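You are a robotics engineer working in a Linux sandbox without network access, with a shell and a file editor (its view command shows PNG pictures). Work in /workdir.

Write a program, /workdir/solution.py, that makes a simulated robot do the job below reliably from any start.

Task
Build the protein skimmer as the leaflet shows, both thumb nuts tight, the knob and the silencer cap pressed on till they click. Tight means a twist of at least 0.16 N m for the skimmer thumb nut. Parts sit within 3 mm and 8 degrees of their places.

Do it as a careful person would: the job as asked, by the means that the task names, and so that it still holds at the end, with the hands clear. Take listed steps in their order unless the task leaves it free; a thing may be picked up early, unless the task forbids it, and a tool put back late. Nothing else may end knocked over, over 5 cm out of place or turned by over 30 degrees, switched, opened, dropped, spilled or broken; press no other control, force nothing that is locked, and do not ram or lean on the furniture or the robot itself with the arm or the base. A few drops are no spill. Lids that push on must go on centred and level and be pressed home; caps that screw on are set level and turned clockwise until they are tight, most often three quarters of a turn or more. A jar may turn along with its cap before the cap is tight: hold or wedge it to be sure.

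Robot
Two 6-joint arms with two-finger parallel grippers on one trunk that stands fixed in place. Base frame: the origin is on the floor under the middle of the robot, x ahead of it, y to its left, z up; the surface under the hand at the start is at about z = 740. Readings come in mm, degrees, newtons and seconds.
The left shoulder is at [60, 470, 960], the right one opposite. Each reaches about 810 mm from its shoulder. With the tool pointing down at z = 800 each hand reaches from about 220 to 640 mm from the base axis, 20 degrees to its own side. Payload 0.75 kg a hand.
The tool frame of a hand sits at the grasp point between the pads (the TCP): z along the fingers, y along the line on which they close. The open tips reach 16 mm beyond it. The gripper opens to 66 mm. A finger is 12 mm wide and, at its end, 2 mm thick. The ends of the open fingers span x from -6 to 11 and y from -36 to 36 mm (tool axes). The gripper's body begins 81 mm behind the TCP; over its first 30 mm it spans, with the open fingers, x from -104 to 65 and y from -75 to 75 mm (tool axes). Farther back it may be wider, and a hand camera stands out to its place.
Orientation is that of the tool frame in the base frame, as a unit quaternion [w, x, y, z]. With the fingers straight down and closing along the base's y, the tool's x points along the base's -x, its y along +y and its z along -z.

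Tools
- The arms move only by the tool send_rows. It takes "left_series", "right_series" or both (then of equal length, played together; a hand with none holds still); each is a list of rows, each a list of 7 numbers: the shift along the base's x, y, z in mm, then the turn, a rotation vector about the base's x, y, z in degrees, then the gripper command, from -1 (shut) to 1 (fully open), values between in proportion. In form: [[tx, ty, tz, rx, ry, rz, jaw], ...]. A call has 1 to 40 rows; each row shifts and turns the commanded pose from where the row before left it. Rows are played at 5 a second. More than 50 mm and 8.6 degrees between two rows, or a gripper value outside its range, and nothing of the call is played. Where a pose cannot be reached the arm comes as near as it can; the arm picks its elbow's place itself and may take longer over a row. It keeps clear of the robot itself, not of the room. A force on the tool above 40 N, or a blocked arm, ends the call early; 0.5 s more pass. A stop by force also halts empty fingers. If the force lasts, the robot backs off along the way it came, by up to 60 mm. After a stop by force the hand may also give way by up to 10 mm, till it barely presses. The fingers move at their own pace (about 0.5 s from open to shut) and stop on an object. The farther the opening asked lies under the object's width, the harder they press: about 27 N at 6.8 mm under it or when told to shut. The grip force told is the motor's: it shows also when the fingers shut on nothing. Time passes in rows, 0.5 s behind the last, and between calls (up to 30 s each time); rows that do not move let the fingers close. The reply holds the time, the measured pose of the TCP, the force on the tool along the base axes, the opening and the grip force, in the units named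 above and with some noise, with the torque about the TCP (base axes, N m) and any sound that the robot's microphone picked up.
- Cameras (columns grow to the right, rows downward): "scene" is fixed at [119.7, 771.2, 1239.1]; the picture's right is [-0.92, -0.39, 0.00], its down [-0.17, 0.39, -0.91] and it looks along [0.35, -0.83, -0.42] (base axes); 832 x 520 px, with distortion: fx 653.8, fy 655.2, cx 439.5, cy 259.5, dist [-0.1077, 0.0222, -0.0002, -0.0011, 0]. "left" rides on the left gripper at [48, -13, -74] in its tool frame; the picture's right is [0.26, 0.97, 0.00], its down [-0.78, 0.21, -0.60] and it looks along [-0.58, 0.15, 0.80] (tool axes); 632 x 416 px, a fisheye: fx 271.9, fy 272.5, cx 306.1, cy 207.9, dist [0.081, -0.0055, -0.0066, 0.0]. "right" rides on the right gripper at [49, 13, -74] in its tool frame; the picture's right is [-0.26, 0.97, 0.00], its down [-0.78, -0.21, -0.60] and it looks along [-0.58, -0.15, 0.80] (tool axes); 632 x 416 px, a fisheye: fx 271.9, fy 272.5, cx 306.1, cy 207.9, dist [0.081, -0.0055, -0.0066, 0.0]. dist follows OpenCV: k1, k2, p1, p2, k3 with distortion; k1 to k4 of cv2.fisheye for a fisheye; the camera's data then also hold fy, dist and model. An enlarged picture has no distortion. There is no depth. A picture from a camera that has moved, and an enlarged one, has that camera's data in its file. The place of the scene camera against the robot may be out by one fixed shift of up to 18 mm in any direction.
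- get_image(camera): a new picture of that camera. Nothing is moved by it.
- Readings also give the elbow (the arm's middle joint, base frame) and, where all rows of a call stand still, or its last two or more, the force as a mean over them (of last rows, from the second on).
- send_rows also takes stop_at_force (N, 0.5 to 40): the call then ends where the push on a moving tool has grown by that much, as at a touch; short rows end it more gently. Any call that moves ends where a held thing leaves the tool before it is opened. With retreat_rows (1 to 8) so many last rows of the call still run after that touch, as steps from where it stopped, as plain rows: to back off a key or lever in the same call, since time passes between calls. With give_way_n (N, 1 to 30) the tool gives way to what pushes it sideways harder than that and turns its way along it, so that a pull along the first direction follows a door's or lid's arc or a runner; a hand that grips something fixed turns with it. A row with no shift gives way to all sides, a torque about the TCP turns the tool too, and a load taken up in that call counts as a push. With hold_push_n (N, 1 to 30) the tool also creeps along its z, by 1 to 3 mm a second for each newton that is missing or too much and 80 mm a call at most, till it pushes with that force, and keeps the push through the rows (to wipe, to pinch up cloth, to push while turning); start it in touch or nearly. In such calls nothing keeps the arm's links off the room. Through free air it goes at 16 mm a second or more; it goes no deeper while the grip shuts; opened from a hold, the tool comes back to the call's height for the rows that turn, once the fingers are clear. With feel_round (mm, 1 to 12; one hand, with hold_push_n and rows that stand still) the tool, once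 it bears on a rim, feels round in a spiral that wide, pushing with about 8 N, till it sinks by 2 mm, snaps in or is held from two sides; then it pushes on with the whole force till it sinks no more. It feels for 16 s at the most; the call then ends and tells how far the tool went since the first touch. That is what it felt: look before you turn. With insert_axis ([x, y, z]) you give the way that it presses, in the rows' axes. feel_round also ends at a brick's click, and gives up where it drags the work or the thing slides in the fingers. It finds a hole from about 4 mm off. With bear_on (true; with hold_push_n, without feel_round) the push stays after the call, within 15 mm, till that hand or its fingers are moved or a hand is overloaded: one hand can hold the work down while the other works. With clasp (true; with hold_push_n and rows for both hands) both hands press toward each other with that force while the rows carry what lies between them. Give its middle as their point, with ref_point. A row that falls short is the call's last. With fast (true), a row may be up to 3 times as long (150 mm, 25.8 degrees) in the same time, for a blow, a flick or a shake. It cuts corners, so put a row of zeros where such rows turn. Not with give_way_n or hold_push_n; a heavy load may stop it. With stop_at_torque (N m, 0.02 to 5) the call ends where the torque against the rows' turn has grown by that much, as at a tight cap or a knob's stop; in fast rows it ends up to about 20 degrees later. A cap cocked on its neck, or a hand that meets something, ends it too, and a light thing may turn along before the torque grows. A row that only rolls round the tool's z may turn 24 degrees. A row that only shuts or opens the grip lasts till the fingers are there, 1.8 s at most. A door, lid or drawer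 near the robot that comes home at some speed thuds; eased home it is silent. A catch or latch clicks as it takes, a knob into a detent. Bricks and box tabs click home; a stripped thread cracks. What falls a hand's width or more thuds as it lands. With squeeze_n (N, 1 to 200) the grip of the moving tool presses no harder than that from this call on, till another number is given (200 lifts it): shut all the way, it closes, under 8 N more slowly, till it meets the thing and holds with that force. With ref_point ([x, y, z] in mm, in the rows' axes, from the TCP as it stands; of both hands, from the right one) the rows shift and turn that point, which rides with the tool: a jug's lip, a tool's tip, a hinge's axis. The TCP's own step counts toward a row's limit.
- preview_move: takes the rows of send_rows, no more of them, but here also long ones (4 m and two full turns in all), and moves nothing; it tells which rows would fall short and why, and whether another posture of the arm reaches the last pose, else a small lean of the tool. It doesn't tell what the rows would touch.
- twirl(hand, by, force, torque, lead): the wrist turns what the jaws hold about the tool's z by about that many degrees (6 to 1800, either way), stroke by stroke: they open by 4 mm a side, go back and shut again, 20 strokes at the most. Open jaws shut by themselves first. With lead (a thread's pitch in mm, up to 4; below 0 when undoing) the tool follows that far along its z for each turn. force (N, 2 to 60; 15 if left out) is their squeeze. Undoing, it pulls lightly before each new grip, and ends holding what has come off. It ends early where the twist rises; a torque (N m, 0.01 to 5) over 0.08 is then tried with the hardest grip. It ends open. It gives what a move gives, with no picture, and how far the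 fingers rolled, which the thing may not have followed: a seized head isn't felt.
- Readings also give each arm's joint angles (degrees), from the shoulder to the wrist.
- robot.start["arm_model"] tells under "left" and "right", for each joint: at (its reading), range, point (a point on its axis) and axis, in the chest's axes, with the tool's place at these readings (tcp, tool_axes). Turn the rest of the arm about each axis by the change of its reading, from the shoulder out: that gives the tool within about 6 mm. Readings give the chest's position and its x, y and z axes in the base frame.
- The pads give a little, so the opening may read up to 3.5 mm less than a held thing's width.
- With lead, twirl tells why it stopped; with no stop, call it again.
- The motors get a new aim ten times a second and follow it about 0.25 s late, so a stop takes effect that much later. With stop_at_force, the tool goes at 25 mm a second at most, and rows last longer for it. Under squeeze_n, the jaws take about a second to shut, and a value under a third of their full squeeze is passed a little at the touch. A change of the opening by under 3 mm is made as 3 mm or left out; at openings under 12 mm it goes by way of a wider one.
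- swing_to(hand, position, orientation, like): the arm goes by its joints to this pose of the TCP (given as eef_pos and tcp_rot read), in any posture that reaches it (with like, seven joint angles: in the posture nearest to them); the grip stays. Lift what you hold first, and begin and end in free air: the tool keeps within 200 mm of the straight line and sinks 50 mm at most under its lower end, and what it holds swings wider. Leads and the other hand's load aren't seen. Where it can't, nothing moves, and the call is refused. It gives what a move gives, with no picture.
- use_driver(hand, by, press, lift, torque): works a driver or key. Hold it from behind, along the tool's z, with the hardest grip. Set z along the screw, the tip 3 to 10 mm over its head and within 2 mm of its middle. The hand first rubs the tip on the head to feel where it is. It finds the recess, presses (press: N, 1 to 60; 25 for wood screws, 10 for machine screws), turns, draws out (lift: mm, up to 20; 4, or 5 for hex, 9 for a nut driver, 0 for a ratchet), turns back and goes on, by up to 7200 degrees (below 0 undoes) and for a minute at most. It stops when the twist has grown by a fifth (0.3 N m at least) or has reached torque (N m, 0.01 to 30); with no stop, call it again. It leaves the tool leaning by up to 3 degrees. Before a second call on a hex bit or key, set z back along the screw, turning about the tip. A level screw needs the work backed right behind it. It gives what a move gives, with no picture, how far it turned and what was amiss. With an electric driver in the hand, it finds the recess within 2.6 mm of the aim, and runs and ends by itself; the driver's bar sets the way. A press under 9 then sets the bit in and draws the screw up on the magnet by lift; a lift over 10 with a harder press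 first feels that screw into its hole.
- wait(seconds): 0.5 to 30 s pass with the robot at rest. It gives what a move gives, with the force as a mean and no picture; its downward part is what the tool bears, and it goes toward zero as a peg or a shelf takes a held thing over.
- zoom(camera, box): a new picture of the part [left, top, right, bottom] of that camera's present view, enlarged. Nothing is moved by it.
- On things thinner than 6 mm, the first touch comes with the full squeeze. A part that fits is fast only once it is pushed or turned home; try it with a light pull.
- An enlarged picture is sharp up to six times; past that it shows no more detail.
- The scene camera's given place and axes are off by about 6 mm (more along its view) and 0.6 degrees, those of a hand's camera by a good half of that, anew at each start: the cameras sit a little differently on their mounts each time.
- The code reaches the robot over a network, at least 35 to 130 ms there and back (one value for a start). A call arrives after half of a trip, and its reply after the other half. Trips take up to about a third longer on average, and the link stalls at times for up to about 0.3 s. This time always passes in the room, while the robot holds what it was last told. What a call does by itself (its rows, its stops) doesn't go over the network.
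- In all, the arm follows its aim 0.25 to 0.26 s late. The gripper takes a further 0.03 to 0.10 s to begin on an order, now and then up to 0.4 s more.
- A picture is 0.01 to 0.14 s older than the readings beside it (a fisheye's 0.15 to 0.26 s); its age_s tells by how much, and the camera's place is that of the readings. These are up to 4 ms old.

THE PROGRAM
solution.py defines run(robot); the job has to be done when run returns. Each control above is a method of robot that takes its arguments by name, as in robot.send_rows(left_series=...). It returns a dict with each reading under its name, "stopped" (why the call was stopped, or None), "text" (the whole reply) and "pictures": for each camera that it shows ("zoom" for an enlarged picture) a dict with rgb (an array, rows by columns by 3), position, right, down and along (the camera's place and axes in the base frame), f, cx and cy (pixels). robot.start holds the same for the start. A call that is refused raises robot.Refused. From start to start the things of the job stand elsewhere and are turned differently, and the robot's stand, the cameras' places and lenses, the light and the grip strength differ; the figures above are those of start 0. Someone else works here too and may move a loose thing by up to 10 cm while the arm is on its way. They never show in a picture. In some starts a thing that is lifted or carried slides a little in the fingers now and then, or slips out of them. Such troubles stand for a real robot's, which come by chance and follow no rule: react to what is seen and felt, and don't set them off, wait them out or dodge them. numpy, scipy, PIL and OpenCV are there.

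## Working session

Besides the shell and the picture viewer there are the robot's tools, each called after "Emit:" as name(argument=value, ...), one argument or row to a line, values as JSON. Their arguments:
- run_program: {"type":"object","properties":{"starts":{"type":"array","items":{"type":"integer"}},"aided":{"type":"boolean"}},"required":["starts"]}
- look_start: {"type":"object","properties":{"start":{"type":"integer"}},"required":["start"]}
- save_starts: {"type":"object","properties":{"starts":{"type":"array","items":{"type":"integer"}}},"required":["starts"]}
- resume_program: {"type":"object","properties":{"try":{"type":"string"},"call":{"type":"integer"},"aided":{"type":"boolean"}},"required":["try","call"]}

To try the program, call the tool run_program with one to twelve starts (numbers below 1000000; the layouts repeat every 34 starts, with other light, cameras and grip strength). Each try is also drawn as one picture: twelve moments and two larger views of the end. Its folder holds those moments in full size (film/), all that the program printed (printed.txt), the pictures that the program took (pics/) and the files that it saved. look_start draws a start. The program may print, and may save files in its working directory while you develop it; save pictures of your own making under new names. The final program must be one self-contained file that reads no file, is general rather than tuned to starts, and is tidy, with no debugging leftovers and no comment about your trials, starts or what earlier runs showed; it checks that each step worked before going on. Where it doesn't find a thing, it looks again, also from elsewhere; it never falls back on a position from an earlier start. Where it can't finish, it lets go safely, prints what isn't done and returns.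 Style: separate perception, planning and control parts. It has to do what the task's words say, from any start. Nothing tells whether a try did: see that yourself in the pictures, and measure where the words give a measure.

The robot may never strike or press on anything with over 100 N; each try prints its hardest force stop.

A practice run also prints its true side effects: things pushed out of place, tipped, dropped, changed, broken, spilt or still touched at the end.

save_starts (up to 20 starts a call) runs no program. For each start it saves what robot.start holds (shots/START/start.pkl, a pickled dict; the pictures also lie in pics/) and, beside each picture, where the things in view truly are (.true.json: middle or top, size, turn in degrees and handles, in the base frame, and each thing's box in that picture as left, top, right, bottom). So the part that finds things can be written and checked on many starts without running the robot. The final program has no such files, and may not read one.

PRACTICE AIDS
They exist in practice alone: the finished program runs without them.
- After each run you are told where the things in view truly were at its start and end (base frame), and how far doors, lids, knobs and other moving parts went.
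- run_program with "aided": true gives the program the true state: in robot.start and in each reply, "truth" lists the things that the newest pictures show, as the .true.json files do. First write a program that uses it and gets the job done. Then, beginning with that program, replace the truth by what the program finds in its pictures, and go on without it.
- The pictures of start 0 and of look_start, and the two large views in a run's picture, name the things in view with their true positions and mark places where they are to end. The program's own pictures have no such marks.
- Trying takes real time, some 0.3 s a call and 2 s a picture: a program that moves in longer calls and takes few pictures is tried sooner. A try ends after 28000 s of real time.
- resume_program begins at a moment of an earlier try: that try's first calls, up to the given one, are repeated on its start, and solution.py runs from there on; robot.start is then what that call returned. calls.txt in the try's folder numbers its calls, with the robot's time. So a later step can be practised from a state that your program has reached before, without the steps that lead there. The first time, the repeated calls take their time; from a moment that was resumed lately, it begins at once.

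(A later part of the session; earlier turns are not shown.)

```bash
cd /workdir && cat src/h_plan.py
```

```text
# ======================================================================
# Planning: clearance, ways through the air, grasps and places
# ======================================================================

SPINS = np.radians(np.arange(0, 360, 5))
LEANS = np.radians([0, 7, -10, 14, 21, -20, 28, -28, 34, -35, 39, 44, 48, 52])


def beyond(value, limit, scale):
    """A cost that grows with the square of how far a value lies past a limit."""
    return max((value - limit) / scale, 0.0) ** 2


class Obstacles:
    """Points to keep clear of."""

    def __init__(self, clouds):
        self.points = np.vstack([np.zeros((0, 3)), *clouds])

    @classmethod
    def of_things(cls, placed):
        return cls(apply(T, cloud(thing.kind)) for thing, T in placed)

    @classmethod
    def of_arm(cls, arm, *postures):
        return cls(apply(T, surface(solids, 22.0)) for q in postures for solids, T in arm.bodies(q))

    def near(self, point, radius):
        return Obstacles([self.points[np.linalg.norm(self.points[:, :2] - point[:2], axis=1) < radius]])

    def gap(self, solids, T, enough):
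        """The distance to some solids at a pose, if it is less than enough."""
        lowest = apply(T, bounds(solids))[:, 2].min()
        x, y, z = points = apply(inv(T), self.points[self.points[:, 2] > lowest - enough]).T.copy()
        for solid in solids:
            low, high = solid.low - max(enough, 0), solid.high + max(enough, 0)
            near = (z > low[2]) & (z < high[2]) & (x > low[0]) & (x < high[0]) & (y > low[1]) & (y < high[1])
            if near.any():
                enough = min(enough, solid.distance(points[:, near].T).min())
        return enough


def height_over_table(solids, T):
    """How far blocks stay from the table, and from the platform that the arms stand on."""
    x, _, z = apply(T, np.vstack([solid.corners for solid in solids])).T
    return np.minimum(z - TABLE_Z, np.maximum(x - PLATFORM_X, z - PLATFORM_Z)).min()


def posture_cost(q):
    """Low where the elbow is bent, the wrist is far from straight and no joint is near its end."""
    if q is None:
        return math.inf
    _, _, elbow, twist, pitch, roll = q / DEG
    return beyond(elbow, 52, -18) + beyond(pitch, 35, -14) + (twist / 75) ** 2 + 0.5 * (roll / 150) ** 4


def grasp(thing, spin, lean, side=1):
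    """The tool's pose in a part's axes."""
    grip, R = GRIPS[thing.kind], tool_axes(spin, lean)
    return pose([*grip.centre, grip.height] + side * grip.wall * R[:, 1] - R @ PADS, R)


def ledge(thing):
    """How far apart and how high on a part the fingertips push it: on its top rim, unless its grip names a better place."""
    rim = [r for solid in thing.solids if isinstance(solid, Lathe) for r, z in solid.a if z == thing.height]
    return GRIPS[thing.kind].ledge or (sum(rim) - 1.7, thing.height)


def touch(thing, spin, lean):
    """The tool's pose in a part's axes with the fingertips resting on its ledge."""
    R = tool_axes(spin, lean)
    return pose(ledge(thing)[1] * EZ - R @ (PADS + [5 * np.sign(lean), 0, 2]), R)


def open_width(thing):
    return min(GRIPS[thing.kind].width + 12, Arm.OPEN)


def approach_height(thing, G):
    """How far the tool must rise from a grasp till the fingertips are well above the part."""
    return thing.height - apply(G, PADS)[2] + 24


def home_posture(arm):
    return arm.solve(pose([250, 380 * arm.sign, 1030], tool_axes(-0.4 * arm.sign)))


class Carry(NamedTuple):
    """An arm takes a part by a grasp and sets it at a pose."""
    cost: float = math.inf
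    arm: Arm = None
    grasp: np.ndarray = None
    goal: np.ndarray = None


class Planner:
    def __init__(self, world):
        self.world = world
        self.reserved = []

    def standing(self, *but):
        """The things that stand in the room, with their poses."""
        return [(thing, thing.T) for thing in self.world.located()
                if thing not in but and not any(thing.frame.hangs_on(arm.tool) for arm in self.world.arms)]

    def way(self, arm, goal):
        """Joint angles to pass on the lowest free way to a posture, or None."""
        things = Obstacles.of_things(self.standing())
        other = self.world.other(arm)
        neighbour = Obstacles.of_arm(other, other.angles)
        held = self.world.held_by(arm)

        def gap(q):
            bodies = arm.bodies(q, max(arm.opening, arm.width))
            floor = height_over_table(*bodies[0]) + 8
            for thing in held:
                bodies.append((thing.solids, arm.pose_at(q) @ thing.frame.local))
                floor = min(floor, apply(bodies[-1][1], thing.corners)[:, 2].min() - TABLE_Z + 8)
            return min(floor, *(min(things.gap(*body, 22), neighbour.gap(*body, 50) - 28) for body in bodies))

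        def free(stations, margin):
            for a, b in zip([start, *stations], stations):
                for share in np.linspace(0, 1, int(np.abs(b - a) @ [520, 350, 250, 200, 200, 110] / 18) + 2)[1:]:
                    q = a + (b - a) * share
                    allowed = min(near - 2 + 0.05 * norm(forward(q)[:3, 3] - point) for point, near in ends)
                    if gap(q) < min(margin, allowed):
                        return False
            return True

        start = arm.angles
        ends = [(forward(q)[:3, 3], gap(q)) for q in (start, goal)]
        lowest = min(point[2] for point, _ in ends)
        for margin in (20, 12, 6, 2):
            if free([goal], margin):
                return [goal]
            for detour, rise in itertools.product((False, True), range(40, 440, 45)):
                middle = (climb(home_posture(arm), lowest + rise) or [home_posture(arm)])[-1:] * detour
                stations = climb(start, lowest + rise) + middle + climb(goal, lowest + rise)[::-1] + [goal]
                if free(stations, margin):
                    return stations
        return None

    def grasp_costs(self, arm, thing, T, grasps, rise, obstacles, bound, opening=None):
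        """For each grasp of a part at a pose, the cost of coming to it from above."""
        hand, tips = HAND_BODY + hand_camera(arm.sign), fingers(opening or open_width(thing))
        itself = Obstacles.of_things([(thing, T)])
        costs = np.full(len(grasps), math.inf)
        for k, G in enumerate(grasps):
            tool = T @ G
            cost = posture_cost(arm.solve(tool))
            if cost >= bound[k] or min(height_over_table(tips, tool) - 1.2, height_over_table(hand, tool) - 6) < 0:
                continue
            top = max(rise, approach_height(thing, G))
            cost = max(cost, 0.7 * posture_cost(arm.solve(T @ raised(G, top + 8))))
            gap = 14.0
            for up in np.linspace(4, top, 3) if cost < bound[k] else ():
                at = T @ raised(G, up)
                gap = obstacles.gap(tips, at, obstacles.gap(hand, at, gap + 4) - 4)
                if gap < 2.5 or itself.gap(tips, at, 3) < 1.5 or itself.gap(hand, at, 8) < 7:
                    break
            else:
                costs[k] = cost + beyond(gap, 14, -7)
        return costs

    def carry(self, thing, start, goal, rise=0.0, leans=LEANS, bound=math.inf, placed=None, easy_spin=math.inf):
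        """The best way for one arm to take a part from one pose to another; a round part may spin on the way."""
        everything = Obstacles.of_things(self.standing(thing) if placed is None else placed)
        here, there = (everything.near(T[:3, 3], 260) for T in (start, goal))
        best, lift = Carry(bound), GRIPS[thing.kind].lift
        spinning = (wrap(SPINS[:, None] - SPINS) / easy_spin) ** 2 if thing.round else np.where(np.eye(len(SPINS)), 0, math.inf)
        for lean, arm, side in itertools.product(leans, self.world.arms, (1, -1) if GRIPS[thing.kind].wall else (1,)):
            own = (lean / ((13 if GRIPS[thing.kind].wall else 28) * DEG)) ** 2 + 0.3 * (lean < 0)
            if own >= best.cost:
                continue
            grasps = [grasp(thing, spin, lean, side) for spin in SPINS]
            heights = np.array([apply(start @ G, PADS)[2] for G in grasps])
            own += heights.max() - heights
            taking = own + self.grasp_costs(arm, thing, start, grasps, lift, here, best.cost - own)
            if taking.min() >= best.cost:
                continue
            first, taking = (taking + spinning).argmin(1), (taking + spinning).min(1)
            total = taking + self.grasp_costs(arm, thing, goal, grasps, rise, there, min(best.cost, 1e9) - taking)
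            k = total.argmin()
            if total[k] < best.cost:
                best = Carry(total[k], arm, grasps[first[k]], spun(goal, SPINS[k] - SPINS[first[k]]))
        return best if best.arm else Carry()

    def push(self, thing, goal):
        """The best way to push a part down to a pose with the fingertips, one of them on its higher side."""
        obstacles, best = Obstacles.of_things(self.standing(thing)).near(goal[:3, 3], 260), Carry()
        for lean, arm in itertools.product(LEANS[:8], self.world.arms):
            touches = [touch(thing, spin, lean) for spin in SPINS]
            own = (lean / (7 * DEG)) ** 2 + np.array([
                norm(twist_between(arm.T, goal @ G) / spreads(300, 300, 180, 180))
                + (np.cross(thing.T[:3, 2], (goal @ G)[:3, 1])[2] / (3 * DEG)) ** 2 for G in touches])
            costs = own + self.grasp_costs(arm, thing, goal, touches, thing.T[2, 3] - goal[2, 3] + 24, obstacles,
                                           best.cost - own, ledge(thing)[0] + 5)
            if costs.min() < best.cost:
                best = Carry(costs.min(), arm, touches[costs.argmin()], goal)
        return best

    def crowded(self, arm, poses):
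        """Whether the other arm is too near for the tool to go to some poses."""
        other = self.world.other(arm)
        neighbour = Obstacles.of_arm(other, other.angles)
        postures = [arm.solve(T, limits=False) for T in poses]
        return any(neighbour.gap(*body, 45) < 45 for q in postures if q is not None for body in arm.bodies(q))

    def free_places(self, thing):
        """Poses on the table at which a part would stand clear of everything, the handiest first."""
        taken = np.vstack([apply(T, cloud(other.kind))[::3, :2] for other, T in self.standing(thing)])
        radius = np.linalg.norm(cloud(thing.kind)[:, :2], axis=1).max()
        spots = lattice(np.arange(270, 600, 20), np.arange(-480, 481, 20)).astype(float)
        room = cKDTree(taken).query(spots)[0] - radius
        for other, T in self.reserved:
            room = np.minimum(room, cKDTree(apply(T, cloud(other.kind))[:, :2]).query(spots)[0] - radius - 35)
        reach = np.min([np.linalg.norm(spots - arm.origin[:2], axis=1) for arm in self.world.arms], axis=0)
        cost = np.abs(reach - 470) / 100 + np.linalg.norm(spots - thing.T[:2, 3], axis=1) / 300 + 2 * ramp(room, 50, 10)
        cost[(room < 12) | (self.world.inland(spots) < radius + 20)] = math.inf
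        while cost.min() < math.inf:
            spot = spots[cost.argmin()]
            cost[np.linalg.norm(spots - spot, axis=1) < 55] = math.inf
            for turn in (0,) if thing.round else (0, 1, -1, 2):
                yield pose([*spot, TABLE_Z], rot_z(yaw_of(thing.T) + turn * math.pi / 2))

    def aside(self, thing, away_from=None):
        """A carry of a part to a free place."""
        best = Carry()
        places = (T for T in self.free_places(thing) if not away_from or norm((T - away_from.T)[:2, 3]) > 260)
        for count, place in enumerate(places):
            best = min(best, self.carry(thing, thing.T, place, bound=best.cost), key=lambda carry: carry.cost)
            if best.cost < 1 + 0.5 * count:
                break
        return best

    def hindrance(self, thing):
        """A loose part that keeps the hands from a part and can itself be taken, or None."""
        def taking(part, *without):
            return self.carry(part, part.T, part.T, placed=self.standing(part, *without)).cost

        if taking(thing) < math.inf:
            return None
        apart = {other: norm((T - thing.T)[:2, 3]) for other, T in self.standing(thing) if other.round and not other.frame.parent}
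        near = [other for other in apart if apart[other] < 250 and taking(other) < math.inf]
        return min(near, key=lambda other: (taking(thing, other), apart[other]), default=None)

    def unload(self, thing):
        """A free place for a held part, as it is held; or None."""
        arm, G = self.world.holder(thing), inv(thing.frame.local)
        obstacles, grasps = Obstacles.of_things(self.standing()), [pose(rotation=rot_z(spin)) @ G for spin in SPINS]
        for place in self.free_places(thing):
            costs = self.grasp_costs(arm, thing, place, grasps, 25, obstacles, np.full(len(SPINS), 8))
            if costs.min() < 8:
                return spun(place, SPINS[costs.argmin()])
        return None

    def route(self, thing, goal, rise=0.0, leans=LEANS):
        """The next carry on a part's way to a pose, and whether it arrives; if not, it ends with a new grasp on the table."""
        best = direct = self.carry(thing, thing.T, goal, rise, leans)
        bound = direct.cost - 3 if thing.height < 8 * thing.radius else 0
        for count, place in enumerate(self.free_places(thing)):
            if bound < 1.5 + 0.4 * count:
                break
            second = self.carry(thing, place, goal, rise, leans, bound)
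            first = self.carry(thing, thing.T, place, bound=bound - second.cost) if second.arm else second
            if first.arm:
                best, bound = first, first.cost + second.cost
        nearer = self.nearer(thing, goal, bound - 6)
        return (nearer, False) if nearer.arm else (best, best is direct)

    def nearer(self, thing, goal, bound):
        """A carry that brings a part toward the arm on whose side a pose lies."""
        arm, best = min(self.world.arms, key=lambda arm: norm(goal[:3, 3] - arm.origin)), Carry(bound)
        for place in self.free_places(thing) if bound > 0 else ():
            now, then = (norm((T[:3, 3] - arm.origin)[:2]) for T in (thing.T, place))
            rest = beyond(then, 540, 80)
            if max(then, 540) < now - 40 and rest < best.cost:
                carry = self.carry(thing, thing.T, place, bound=best.cost - rest)
                best = carry._replace(cost=carry.cost + rest) if carry.arm else best
        return best

    def in_the_way(self, T):
        """The things that would stand too near the base at a pose."""
        plate, near = SHAPES["base"][0], []
        for thing, at in self.standing(self.world.things["base"]):
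            points = apply(inv(T) @ at, cloud(thing.kind)[::4]) * [1, 1, 0] + 6 * EZ
            roomy = thing.round and thing.kind not in ("pump", "bubble plate", "body tube")
            if thing.frame.parent is None and plate.distance(points).min() < (35 if roomy else 14):
                near.append(thing)
        return near

    def work_place(self):
        """A pose for the base at which both arms reach it well and the nuts can be turned from straight above."""
        base, plate = self.world.things["base"], self.world.things["cone plate"]
        shoulders = np.array([arm.origin[:2] for arm in self.world.arms])
        poses = [pose([x, y, TABLE_Z], rot_z(yaw))
                 for x, y, yaw in lattice(range(290, 420, 15), range(-120, 121, 20), SPINS[::6])]
        ranked = []
        for T in [base.T] + poses:
            studs = apply(T, [step.seat for step in LEAFLET if step.finish == "screw"])
            reach = np.linalg.norm(studs[:, None, :2] - shoulders, axis=2)
            if reach.min(1).max() < 565 and self.world.inland(apply(T, base.corners)).min() > 0:
                near = self.in_the_way(T)
                if all(thing.round for thing in near):
                    cost = beyond(reach.mean(0).max(), 530, 35) + beyond(reach.min(1).max(), 520, 30) + len(near)
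                    ranked.append((cost, T, near))
        best, bound = None, math.inf
        for count, (cost, T, near) in enumerate(sorted(ranked, key=lambda entry: entry[0])):
            if cost + 0.15 * count >= bound:
                break
            if not np.allclose(T, base.T):
                cost += 1 + 0.5 * min(self.carry(base, base.T, T, placed=self.standing(base, *near)).cost, 30)
            if cost < bound:
                placed = self.standing(base, plate, *near) + [(base, T)]
                cost += 0.5 * min(self.carry(plate, plate.T, T @ pose((0, -10, 127)), 35, placed=placed).cost, 10)
            if cost < bound:
                best, bound = T, cost
        return best

    def viewpoints(self, arm, point, clear_of=(), distances=(230, 280, 340), hidden_by=(), radius=25.0):
        """Postures from which a hand's camera sees a point from the side, the best first."""
        things = Obstacles.of_things(self.standing())
        other = self.world.other(arm)
        neighbour = Obstacles.of_arm(other, *(clear_of or [other.angles]))
        placed = [(thing.solids, T) for thing, T in self.standing()] + list(hidden_by)
        ranked = []
        for distance, around, elevation in itertools.product(distances, range(-60, 61, 20), (22, 35, 50)):
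            q = view_posture(arm, point, distance, arm.azimuth(point) + around * DEG, elevation * DEG)
            if q is None:
                continue
            bodies = arm.bodies(q, Arm.OPEN)
            if height_over_table(*bodies[0]) < 40 or any(things.gap(*body, 25) < 25 or neighbour.gap(*body, 60) < 60
                                                         for body in bodies):
                continue
            eye = (arm.pose_at(q) @ self.world.eyes[arm].frame.local)[:3, 3]
            targets = point + np.linspace(-radius, radius, 7)[:, None] * unit(np.cross(point - eye, EZ))
            depth = cast_rays([(solids, shifted(T, -eye)) for solids, T in placed], unit(targets - eye))[0]
            cost = 6 * np.mean(depth < distance - radius - 15) + distance / 100 + elevation / 30 + norm(q - arm.angles) / 3
            ranked.append((cost + 0.5 * posture_cost(q) + beyond(eye[0], 200, -70), q))
        return [q for _, q in sorted(ranked, key=lambda entry: entry[0])]


def climb(q, level, step=70):
    """Postures that take the tool straight up to a level over the shoulder, drawing it in where the arm is too short."""
    T, stations = forward(q), []
    rise = level - T[2, 3]
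    for up in np.linspace(0, rise, int(rise / step) + 2)[1:] if rise > 5 else ():
        wrist = T[:3, 3] - T[:3, 2] * HAND + up * EZ
        wrist[2] = min(wrist[2], 480)
        wrist[:2] *= min(1, math.sqrt(599 ** 2 - wrist[2] ** 2) / norm(wrist[:2]))
        higher = inverse(pose(wrist + T[:3, 2] * HAND, T[:3, :3]), limits=False)
        higher[5] = q[5] + wrap(higher[5] - q[5])
        stations.append(np.clip(higher, JOINT_LOW, JOINT_HIGH))
    return stations


def view_posture(arm, point, distance, azimuth, elevation, roll=0.0, squint=0.6):
    """Joint angles at which the hand's camera sees a point, squinting toward the gap between the fingers; or None."""
    sight = rot_z(azimuth) @ rot_y(elevation) @ EX
    R = tool_axes(azimuth, 0, roll)
    R = turn_onto(R @ unit([-squint, 0.27 * squint * arm.sign, 1]), sight) @ R
    return arm.solve(pose(point - sight * distance - R @ [48, -13 * arm.sign, -74], R))


def overlook(arm, point, distance=370.0, around=0.0, roll=0.0):
    """Joint angles at which the hand's camera looks steeply down at a point, or None."""
    views = [(view_posture(arm, point, distance, arm.azimuth(point) + around, elevation * DEG, roll, 0.35), elevation)
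             for elevation in range(50, 90, 5)]
    return min(views, key=lambda view: posture_cost(view[0]) + ((view[1] - 68) / 15) ** 2)[0]
```

```bash
cd /workdir && cat src/j_work.py
```

```text
# ======================================================================
# Control: taking parts, fitting them and pressing them home
# ======================================================================

HOVER, PECKS = 14.0, 14
VAR = [0.5, 0]  #D
STROKE, TIGHT = 156 * DEG, 0.18


def misfit(part, goal):
    """How far a part is from a pose: sideways and upward in mm, and its tilt in degrees."""
    offset = apply(inv(goal), part.T[:3, 3])
    turn = 0 if part.round else abs(wrap(yaw_of(part.T) - yaw_of(goal)))
    return norm(offset[:2]) + 50 * turn, offset[2], angle_between(part.T[:3, 2], goal[:3, 2]) / DEG


def lodged(part, seat, step):
    """Whether a part lies so deep all round that it must be in its last gate."""
    level, height, tilt = misfit(part, seat)
    return level < 6 and -5 < height + part.radius * math.sin(tilt * DEG) < step.gates[-1] - FINISHES[step.finish].hold


def grips(arm, thing):
    """Whether the fingers stand as far apart as they do on a part."""
    width = GRIPS[thing.kind].width
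    return max(width - (12 if thing.kind == "foam" else 4.5), 1.5) < arm.width < width + 1.5


def round_about(T):
    """Poses that the tool passes when it rolls once round."""
    return [spun(T, angle) for angle in SPINS[::9]]


def turn_path(arm, centre, angle):
    """Joint angles that take the tool clockwise round an upright axis."""
    axis, angles = pose(centre), np.linspace(0, angle, int(angle / (8 * DEG)) + 2)[1:]
    path = [arm.solve(spun(axis, -a) @ inv(axis) @ arm.T, limits=False) for a in angles]
    if any(q is None for q in path):
        raise Trouble(f"the {arm.side} arm cannot reach round the nut")
    return path


def tool_for(thing, T, up=0.0):
    """Where the tool must be for the part that it holds to stand at a pose."""
    return raised(T, up) @ inv(thing.frame.local)


class Insertion:
    """A held part finds its way through the gates of its seat."""

    def __init__(self, world, step):
        self.world, self.step, self.finish = world, step, FINISHES[step.finish]
        self.part, self.host = world.things[step.part], world.things[step.host]
        self.arm = world.holder(self.part)
        self.spin = self.part.round * (yaw_of(self.part.goal) - yaw_of(self.host.T))
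        self.cameras = [world.eyes[self.arm]]

    @property
    def seat(self):
        return self.host.T @ pose(self.step.seat, rot_z(self.spin))

    def tool(self, up, aside=(0, 0)):
        return tool_for(self.part, self.seat @ pose([*aside, up]))

    def poses(self):
        """Poses of the tool for which the other arm must leave room."""
        if self.step.finish == "screw":
            return round_about(self.tool(0))
        return [self.tool(self.step.gates[0] - 3 if self.step.finish == "slip on" else 0)]

    def offset(self):
        return apply(inv(self.seat), self.part.T[:3, 3])

    def measure(self, gate, slip):
        self.world.slipped(self.arm, self.part, slip)
        self.world.jostle(self.host, 1)
        self.world.measure(self.cameras, self.part, self.host, apply(self.seat, gate * EZ))
        log('  measured', self.offset(), 'tilt %.1f' % misfit(self.part, self.seat)[2], 'F', self.arm.force)  #D

    def peck(self, gate, aside):
        """Comes down on the opening once; gives where the part landed."""
        arm, seal = self.arm, self.step.finish == "slip on"
        arm.move(self.tool(gate + 4, aside), 4)
        arm.settle(self.tool(gate + 2.5, aside), 0.8, 2, 3)
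        log('  aligned', aside, self.offset())  #D
        arm.move(self.tool(gate - 1.5, aside), 1.3)
        landed = self.offset()[:2]
        log('  landed', self.offset(), arm.force)  #D
        for push in (1, 3 if seal else 6):
            if (seal or self.offset()[2] > gate - self.finish.depth) and norm(self.offset()[:2] - aside) < 2:
                arm.move(self.tool(self.offset()[2] - 2, aside), 1.0, push=push)
                log('  pushed', push, self.offset(), arm.force)  #D
        return landed

    def inside(self, gate, landed, count):
        """Whether the part is in a gate after so many pecks; it is measured if it has sunk, and now and then besides."""
        if self.offset()[2] < gate - self.finish.depth or count % 2:
            self.measure(gate, 0.8)
        level, height, tilt = misfit(self.part, self.seat)
        return level < self.finish.leeway and tilt < 1.2 * self.finish.leeway + 1 and height < gate - self.finish.depth

    def reach(self):
        return self.finish.leeway - 0.3

    def enter(self, gate):
        """Pecks where the opening most likely is, till the part is in it."""
        places = lattice(*[np.arange(-3, 3.1, 0.25)] * 2)
        places = places[np.linalg.norm(places, axis=1) < self.reach()]
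        belief, drift = np.exp(-(places ** 2).sum(1) / 1.3), np.zeros(2)
        for count in range(PECKS):
            aside = places[belief.argmax()] - drift
            landed = self.peck(gate, aside)
            if self.inside(gate, landed, count):
                return
            if self.offset()[2] > gate - self.finish.depth:
                belief *= 1 - 0.8 * np.exp(-((places - landed) ** 2).sum(1) / 1.3)
            drift += (np.clip(landed - aside, -2, 2) - drift) / min(count + 2, 4)
        raise Trouble(f"the {self.part.name} does not go in")


class InsertionOnLooseTube(Insertion):
    """A loose tube tilts under a seal that rests on its rim, so only pictures tell whether the two are in line."""

    def reach(self):
        return 0.1

    def inside(self, gate, landed, count):
        tube, upright = self.host.frame, self.host.frame.local[:3, :3]
        if norm(landed) > 1.3 + 0.07 * count and count % 3 < 2:
            return False
        self.world.estimate.loosen(tube, spreads(tilt=0.7))
        self.measure(gate, 0.8)
        level, height, tilt = misfit(self.part, self.seat)
        log('  tube', twist_between(pose((0, 0, 36), upright), tube.local) / U6, 'level %.2f' % level)  #D
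        self.world.estimate.put(tube, tube.parent, pose(tube.local[:3, 3], upright), spreads(0.25, 0.15, 0.15, 0))
        return level < 0.75 + 0.05 * count and height < gate + 0.3 and tilt < 4 + 0.3 * count


def insertion(world, step):
    return (InsertionOnLooseTube if step.loose_host else Insertion)(world, step)


class Hands:
    def __init__(self, world, planner):
        self.world, self.planner, self.estimate = world, planner, world.estimate

    def go(self, arm, q):
        """Goes to a posture, if there is a free way."""
        stations = None if q is None else self.planner.way(arm, q)
        if stations is not None:
            arm.swing(*stations)
        return stations is not None

    def go_home(self, arm):
        """Sends an arm home, after the other one if that bars its way."""
        other = self.world.other(arm)
        if not (self.go(arm, home_posture(arm)) or self.go(other, home_posture(other)) and self.go(arm, home_posture(arm))):
            raise Trouble(f"the {arm.side} arm finds no free way back")

    def travel(self, arm, T, *later):
        """Goes to a pose, first sending the other arm home if it is in the way there or at some later poses."""
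        q = arm.solve(T, limits=False)
        if q is None or np.any(np.abs(q) > JOINT_ENDS):
            raise Trouble(f"the {arm.side} arm cannot reach there")
        if self.planner.crowded(arm, [T, *later]) or not self.go(arm, q):
            self.go_home(self.world.other(arm))
            if not self.go(arm, q):
                raise Trouble(f"the {arm.side} arm finds no free way")

    def watch(self, arm, point, radius, *poses):
        """The cameras for work at a point, after the free hand has gone where it sees that point."""
        other = self.world.other(arm)
        postures = [q for q in (arm.angles, *(arm.solve(T, limits=False) for T in poses)) if q is not None]
        other.opening = Arm.OPEN
        for q in self.planner.viewpoints(other, point, postures, hidden_by=arm.bodies(arm.angles, arm.width), radius=radius)[:3]:
            if self.go(other, q):
                return [self.world.eyes[arm], self.world.eyes[other]]
        if not self.go(other, home_posture(other)) and self.planner.crowded(arm, poses):
            raise Trouble(f"the {other.side} arm is in the way")
        return [self.world.eyes[arm]]

    def back_off(self, arm):
        """Lifts a hand, with what it holds, straight up till it is above all that stands near."""
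        held = self.world.held_by(arm)
        arm.relax()
        if not held and arm.width > arm.opening + 2:
            arm.grip(min(arm.width + 10, Arm.OPEN))
        lowest = min([apply(arm.T, PADS)] + [thing.T[:3, 3] for thing in held], key=lambda point: point[2])
        near = Obstacles.of_things(self.planner.standing()).near(lowest, 45).points
        rise = max(near[:, 2].max(initial=TABLE_Z + 40) + 20 - lowest[2], 10)
        arm.follow(climb(arm.angles, forward(arm.angles)[2, 3] + rise, 8))

    def pick(self, thing, carry):
        arm, grip = carry.arm, GRIPS[thing.kind]
        log('pick', thing.name, arm.side, 'lean %.0f cost %.1f' % (math.degrees(math.atan2(-carry.grasp[2, 0], -carry.grasp[2, 2])), carry.cost))  #D
        self.reach(arm, thing, carry.grasp, open_width(thing))
        self.take_hold(arm, thing, carry.goal)
        arm.move(raised(arm.T, grip.lift), 7)

    def take_hold(self, arm, thing, goal):
        self.close_on(arm, thing)
        thing.goal = goal
        self.estimate.attach(thing.frame, arm.tool)
        self.estimate.loosen(thing.frame, spreads(0.8, 0.5, 1.5, 1.5), arm.T @ pose(PADS))
        arm.load = GRIPS[thing.kind].weight

    def close_on(self, arm, thing):
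        arm.squeeze(GRIPS[thing.kind].force)
        log('  width', arm.width)  #D
        if not grips(arm, thing):
            arm.grip(min(max(open_width(thing), arm.width + 10), Arm.OPEN))
            raise Trouble(f"the {thing.name} is not between the fingers")

    def reach(self, arm, thing, G, opening):
        """Makes sure from above that a part is where it should be, and lowers the fingers to a pose in its axes."""
        above = approach_height(thing, G)
        arm.opening = max(opening, 45)
        self.travel(arm, thing.T @ raised(G, above), thing.T @ G)
        self.world.jostle(thing, 5)
        if not self.world.look(self.world.eyes[arm], thing):
            raise Trouble(f"the {thing.name} is not where it was")
        arm.opening = opening
        arm.move(thing.T @ raised(G, above - 17), 6)
        arm.settle(thing.T @ raised(G, above - 17), 1.5, 3)
        arm.move(thing.T @ G, 8)
        arm.settle(thing.T @ G, 0.7, 0.4 if GRIPS[thing.kind].wall else 0.8)
        log('  at', twist_between(thing.T @ G, arm.T) / U6)  #D
        if norm(twist_between(thing.T @ G, arm.T)[:3]) > 3:
            raise Trouble(f"the fingers met something at the {thing.name}")

    def feel_held(self, arm, thing, slip):
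        self.world.slipped(arm, thing, slip)
        if not grips(arm, thing):
            raise Trouble(f"the {thing.name} has left the fingers")

    def measure_held(self, arm, thing, slip):
        self.feel_held(arm, thing, slip)
        if not self.world.look(self.world.eyes[arm], thing, least=0.2 if thing.glassy else 0.3):
            raise Trouble(f"the {thing.name} is not seen in the fingers")

    def set_down(self, thing, by_feel=False):
        """Stands the held part on the table; if the base has swung in the fingers, the table lays it flat again."""
        arm, goal = self.world.holder(thing), thing.goal
        check = self.feel_held if by_feel or thing.kind == "base" else self.measure_held
        check(arm, thing, 1)
        self.travel(arm, tool_for(thing, goal, 25), tool_for(thing, goal))
        check(arm, thing, 1.5)
        arm.move(tool_for(thing, goal, 4), 8)
        arm.move(tool_for(thing, goal, -1), 2)
        self.release(arm, thing)
        self.estimate.put(thing.frame, None, pose([*thing.T[:2, 3], goal[2, 3]], rot_z(yaw_of(thing.T))),
                          thing.standing_spread(3))
        if not self.world.look(self.world.eyes[arm], thing):
            raise Trouble(f"the {thing.name} does not stand where it was set down")

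    def release(self, arm, thing, onto=None):
        """Opens the fingers, and rises straight over where they held a part."""
        if arm.push > 3 or arm.load:
            arm.load = 0.0
            arm.relax()
        self.estimate.attach(thing.frame, onto and onto.frame)
        clear = raised(arm.T, max(approach_height(thing, inv(thing.T) @ arm.T), 25))
        arm.grip(open_width(thing))
        arm.move(clear, 8)

    def fit(self, step):
        """Brings the held part to its seat, and lets go of it there."""
        way_in = insertion(self.world, step)
        arm, part, host, tool, first = way_in.arm, way_in.part, way_in.host, way_in.tool, step.gates[0]
        self.measure_held(arm, part, 1)
        self.travel(arm, tool(first + HOVER))
        way_in.cameras = self.watch(arm, apply(way_in.seat, first * EZ), part.radius, *way_in.poses())
        self.world.jostle(host, 3)
        clicks = self.world.clicks()
        try:
            for gate in step.gates:
                self.sink(arm, tool(gate + HOVER), 0, 10, near=5)
                way_in.measure(gate, 1.5 if gate == first else 0.5)
                if VAR[1]: break  #D
                way_in.enter(gate)
            if step.finish == "screw":
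                self.stroke(arm, part.T[:3, 3])
            elif step.finish != "slip on":
                self.sink(arm, tool(0), 0 if part.kind == "foam" else 5, 25 if step.finish == "press" else 15)
        except Trouble:
            log('  in fit:', traceback.format_exc().split('\n')[-2])  #D
            if not lodged(part, way_in.seat, step):
                raise
        part.secured = step.finish == "set" or (step.finish == "click" and self.world.clicks() > clicks)
        if VAR[1]: arm.move(tool(step.gates[0] + 2), 2); arm.settle(tool(step.gates[0] + 1, VAR[1]), 0.5, 1); VAR[1] = 0  #D
        self.leave(arm, step, way_in.cameras)

    def leave(self, arm, step, cameras):
        """Lets go of a part at its seat, and measures how it has come to rest."""
        part, host = self.world.things[step.part], self.world.things[step.host]
        self.release(arm, part, host)
        part.pushes = 0
        if step.finish == "slip on":
            self.estimate.put(part.frame, host.frame, raised(pose(step.seat), step.gates[0] - 2), spreads(0.7, 2, 5, 0))
        self.world.jostle(part, 6)
        self.world.measure(cameras, part, host, apply(host.T, step.seat))
        log('FITTED', part.name, apply(inv(host.T @ pose(step.seat)), part.T[:3, 3]), 'tilt %.1f' % misfit(part, host.T)[2], part.secured)  #D

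    def straighten(self, step):
        """Takes hold of a seal that hangs askew on the rim and turns it level there; lifted, it could take its host along."""
        part, host = self.world.things[step.part], self.world.things[step.host]
        rim = raised(host.T @ pose(step.seat), step.gates[0] + (1 if step.loose_host else -1.5))
        level = pose(rim[:3, 3], turn_onto(part.T[:3, 2], rim[:3, 2]) @ part.T[:3, :3])
        _, arm, G, level = self.planner.carry(part, part.T, level, easy_spin=15 * DEG)
        if arm is None:
            raise Trouble(f"no hand can straighten the {part.name}")
        log('straighten', part.name, arm.side)  #D
        on_host = inv(host.T) @ level
        self.travel(arm, part.T @ raised(G, approach_height(part, G)), part.T @ G, level @ G)
        cameras = self.watch(arm, part.T[:3, 3], part.radius, part.T @ G, level @ G, raised(level @ G, 25))
        self.reach(arm, part, G, open_width(part))
        self.take_hold(arm, part, host.T @ on_host)
        pulled = shifted(part.goal, 1.5 * unit((apply(arm.T, PADS) - part.T[:3, 3]) * [1, 1, 0]))
        start, twist = part.T, twist_between(part.T, pulled)
        poses = [tool_for(part, nudged(start, twist * share)) for share in np.linspace(0, 1, 9)]
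        arm.follow([q for A, B in zip(poses, poses[1:]) for q in arm.straight(A, B, 3)])
        log('  levelled', apply(inv(host.T @ pose(step.seat)), part.T[:3, 3]), arm.force)  #D
        way_in = insertion(self.world, step)
        way_in.cameras = cameras
        way_in.measure(step.gates[0], 2)
        if step.loose_host or norm(way_in.offset()[:2]) > 1.7:
            way_in.enter(step.gates[0])
        else:
            arm.move(raised(poses[-1], -1), 1.0, push=2)
        self.leave(arm, step, cameras)

    def sink(self, arm, T, least, most, near=0.7):
        """Goes down to a pose, pushing harder while it is held back, and ends with the least force or with a click."""
        push, stride, drift, clicks = 0.0, 6.0, np.zeros(2), self.world.clicks()
        for _ in range(40):
            left = arm.T[2, 3] - T[2, 3]
            if self.world.clicks() > clicks or push > most or (left < near + arm.push / 15 and arm.push >= least) or left < -3:
                break
            step = np.clip(left, 0.8, stride)
            arm.move(shifted(T, [*-drift, left - step]), min(2.6, step / 2), push=push)
            drift = np.clip(0.8 * drift + 0.4 * (arm.T - T)[:2, 3], -1.5, 1.5)
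            log('  sink', push, arm.T[:3, 3] - T[:3, 3], arm.force)  #D
            if left < 1.5 or arm.T[2, 3] - T[2, 3] > left - 0.5 * step:
                push, stride = push + 5, 2.0
            else:
                stride = min(2 * stride, 4 if push else 10)
        if arm.push:
            arm.relax()

    def push(self, step):
        """Pushes a part down to its seat with the fingertips."""
        part, host = self.world.things[step.part], self.world.things[step.host]
        seat = pose(step.seat, rot_z(yaw_of(part.T) - yaw_of(host.T)))
        _, arm, G, _ = self.planner.push(part, host.T @ seat)
        if arm is None:
            raise Trouble(f"no hand can push the {part.name}")
        proud = misfit(part, host.T @ seat)[1]
        log('push', part.name, arm.side, 'lean %.0f' % math.degrees(math.atan2(-G[2, 0], -G[2, 2])))  #D
        arm.opening, top = ledge(part)
        self.travel(arm, raised(host.T @ seat @ G, proud + 22), host.T @ seat @ G)
        cameras = self.watch(arm, part.T[:3, 3], part.radius, host.T @ seat @ G)
        arm.move(raised(host.T @ seat @ G, proud + 5), 6)
        self.world.measure(cameras, part, host, part.T[:3, 3])
        astray = apply(part.T, top * EZ) - apply(host.T @ seat, top * EZ)
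        aim = shifted(host.T @ seat @ G, np.clip(astray * [1, 1, 0] * (1 + part.pushes % 3) / 2, -1.5, 1.5))
        arm.settle(raised(aim, proud + 2.5), 0.4, 1)
        clicks, (least, most) = self.world.clicks(), FINISHES[step.finish].forces
        try:
            self.sink(arm, aim, min(least + 5 * part.pushes, most), most)
        except Stopped:
            log('  in push: stopped')  #D
            arm.relax()
        pushed_to = (arm.T @ inv(G))[2, 3] - (host.T @ seat)[2, 3]
        part.secured |= self.world.clicks() > clicks if step.finish == "click" else abs(pushed_to) < 3
        part.pushes += 1
        self.estimate.put(part.frame, host.frame, raised(seat, pushed_to), spreads(0.5, 1.5, min(2, 60 / part.height), 0))
        arm.move(raised(host.T @ seat @ G, proud + 24), 8)
        self.world.jostle(part, 5)
        self.world.measure(cameras, part, host, part.T[:3, 3])
        log('PUSHED', part.name, apply(inv(host.T @ seat), part.T[:3, 3]), 'tilt %.1f' % misfit(part, host.T @ seat)[2], part.secured, 'to %.1f' % pushed_to)  #D

    def stroke(self, arm, stud):
        """Turns a held nut clockwise as far as the wrist goes; gives False if a rising twist stopped it."""
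        try:
            arm.follow(turn_path(arm, stud, max(STROKE - arm.angles[5], 0)), push=2, stop_at_torque=0.14)
        except Stopped:
            return False
        return True

    def screw(self, step):
        """Runs a nut down its stud, stroke by stroke, and twists it tight."""
        nut, base = self.world.things[step.part], self.world.things[step.host]

        def first_grasp(arm):
            return pose(nut.T[:3, 3]) @ grasp(nut, arm.azimuth(nut.T[:3, 3]) + STROKE, 0)

        def grip_anew():
            """Lets go, measures the nut and takes it with the wrist turned back; gives its height over the seat."""
            arm.grip(open_width(nut))
            arm.relax()
            self.estimate.loosen(nut.frame, spreads(0, 1))
            self.world.jostle(base, 10)
            self.world.measure(cameras, nut, base, nut.T[:3, 3])
            log('  nut', nut.frame.local[:3, 3], base.T[:2, 3], '%.1f' % (yaw_of(base.T) / DEG), np.array(idle))  #D
            arm.swing(arm.solve(first_grasp(arm), limits=False))
            arm.settle(first_grasp(arm), 0.7, 0.8)
            self.close_on(arm, nut)
            return misfit(nut, base.T @ pose(step.seat))[1]

        arm = min(self.world.arms, key=lambda arm: posture_cost(arm.solve(raised(first_grasp(arm), 30))))
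        log('screw', nut.name, arm.side)  #D
        arm.opening = open_width(nut)
        self.travel(arm, raised(first_grasp(arm), 30), *round_about(first_grasp(arm)))
        cameras = self.watch(arm, nut.T[:3, 3], nut.radius, *round_about(first_grasp(arm)))
        arm.follow(turn_path(arm, nut.T[:3, 3], 30 * DEG))
        idle = [arm.torque[2]]
        self.reach(arm, nut, inv(nut.T) @ first_grasp(arm), open_width(nut))
        self.close_on(arm, nut)
        for _ in range(12):
            free = self.stroke(arm, nut.T[:3, 3])
            idle += [arm.torque[2]] * free
            if grip_anew() < 2 and not free:
                twists = []
                while len(twists) < 4 and sum(twist > TIGHT for twist in twists) < 2:
                    arm.follow(turn_path(arm, nut.T[:3, 3], 15 * DEG), push=3)
                    twists.append(arm.torque[2] - np.median(idle))
                log('  twists', np.array(twists), arm.width)  #D
                nut.secured = max(twists) > TIGHT
            if nut.secured:
                break
        self.release(arm, nut, base)
        self.world.jostle(base, 10)
        self.world.measure(cameras, nut, base, nut.T[:3, 3])
```

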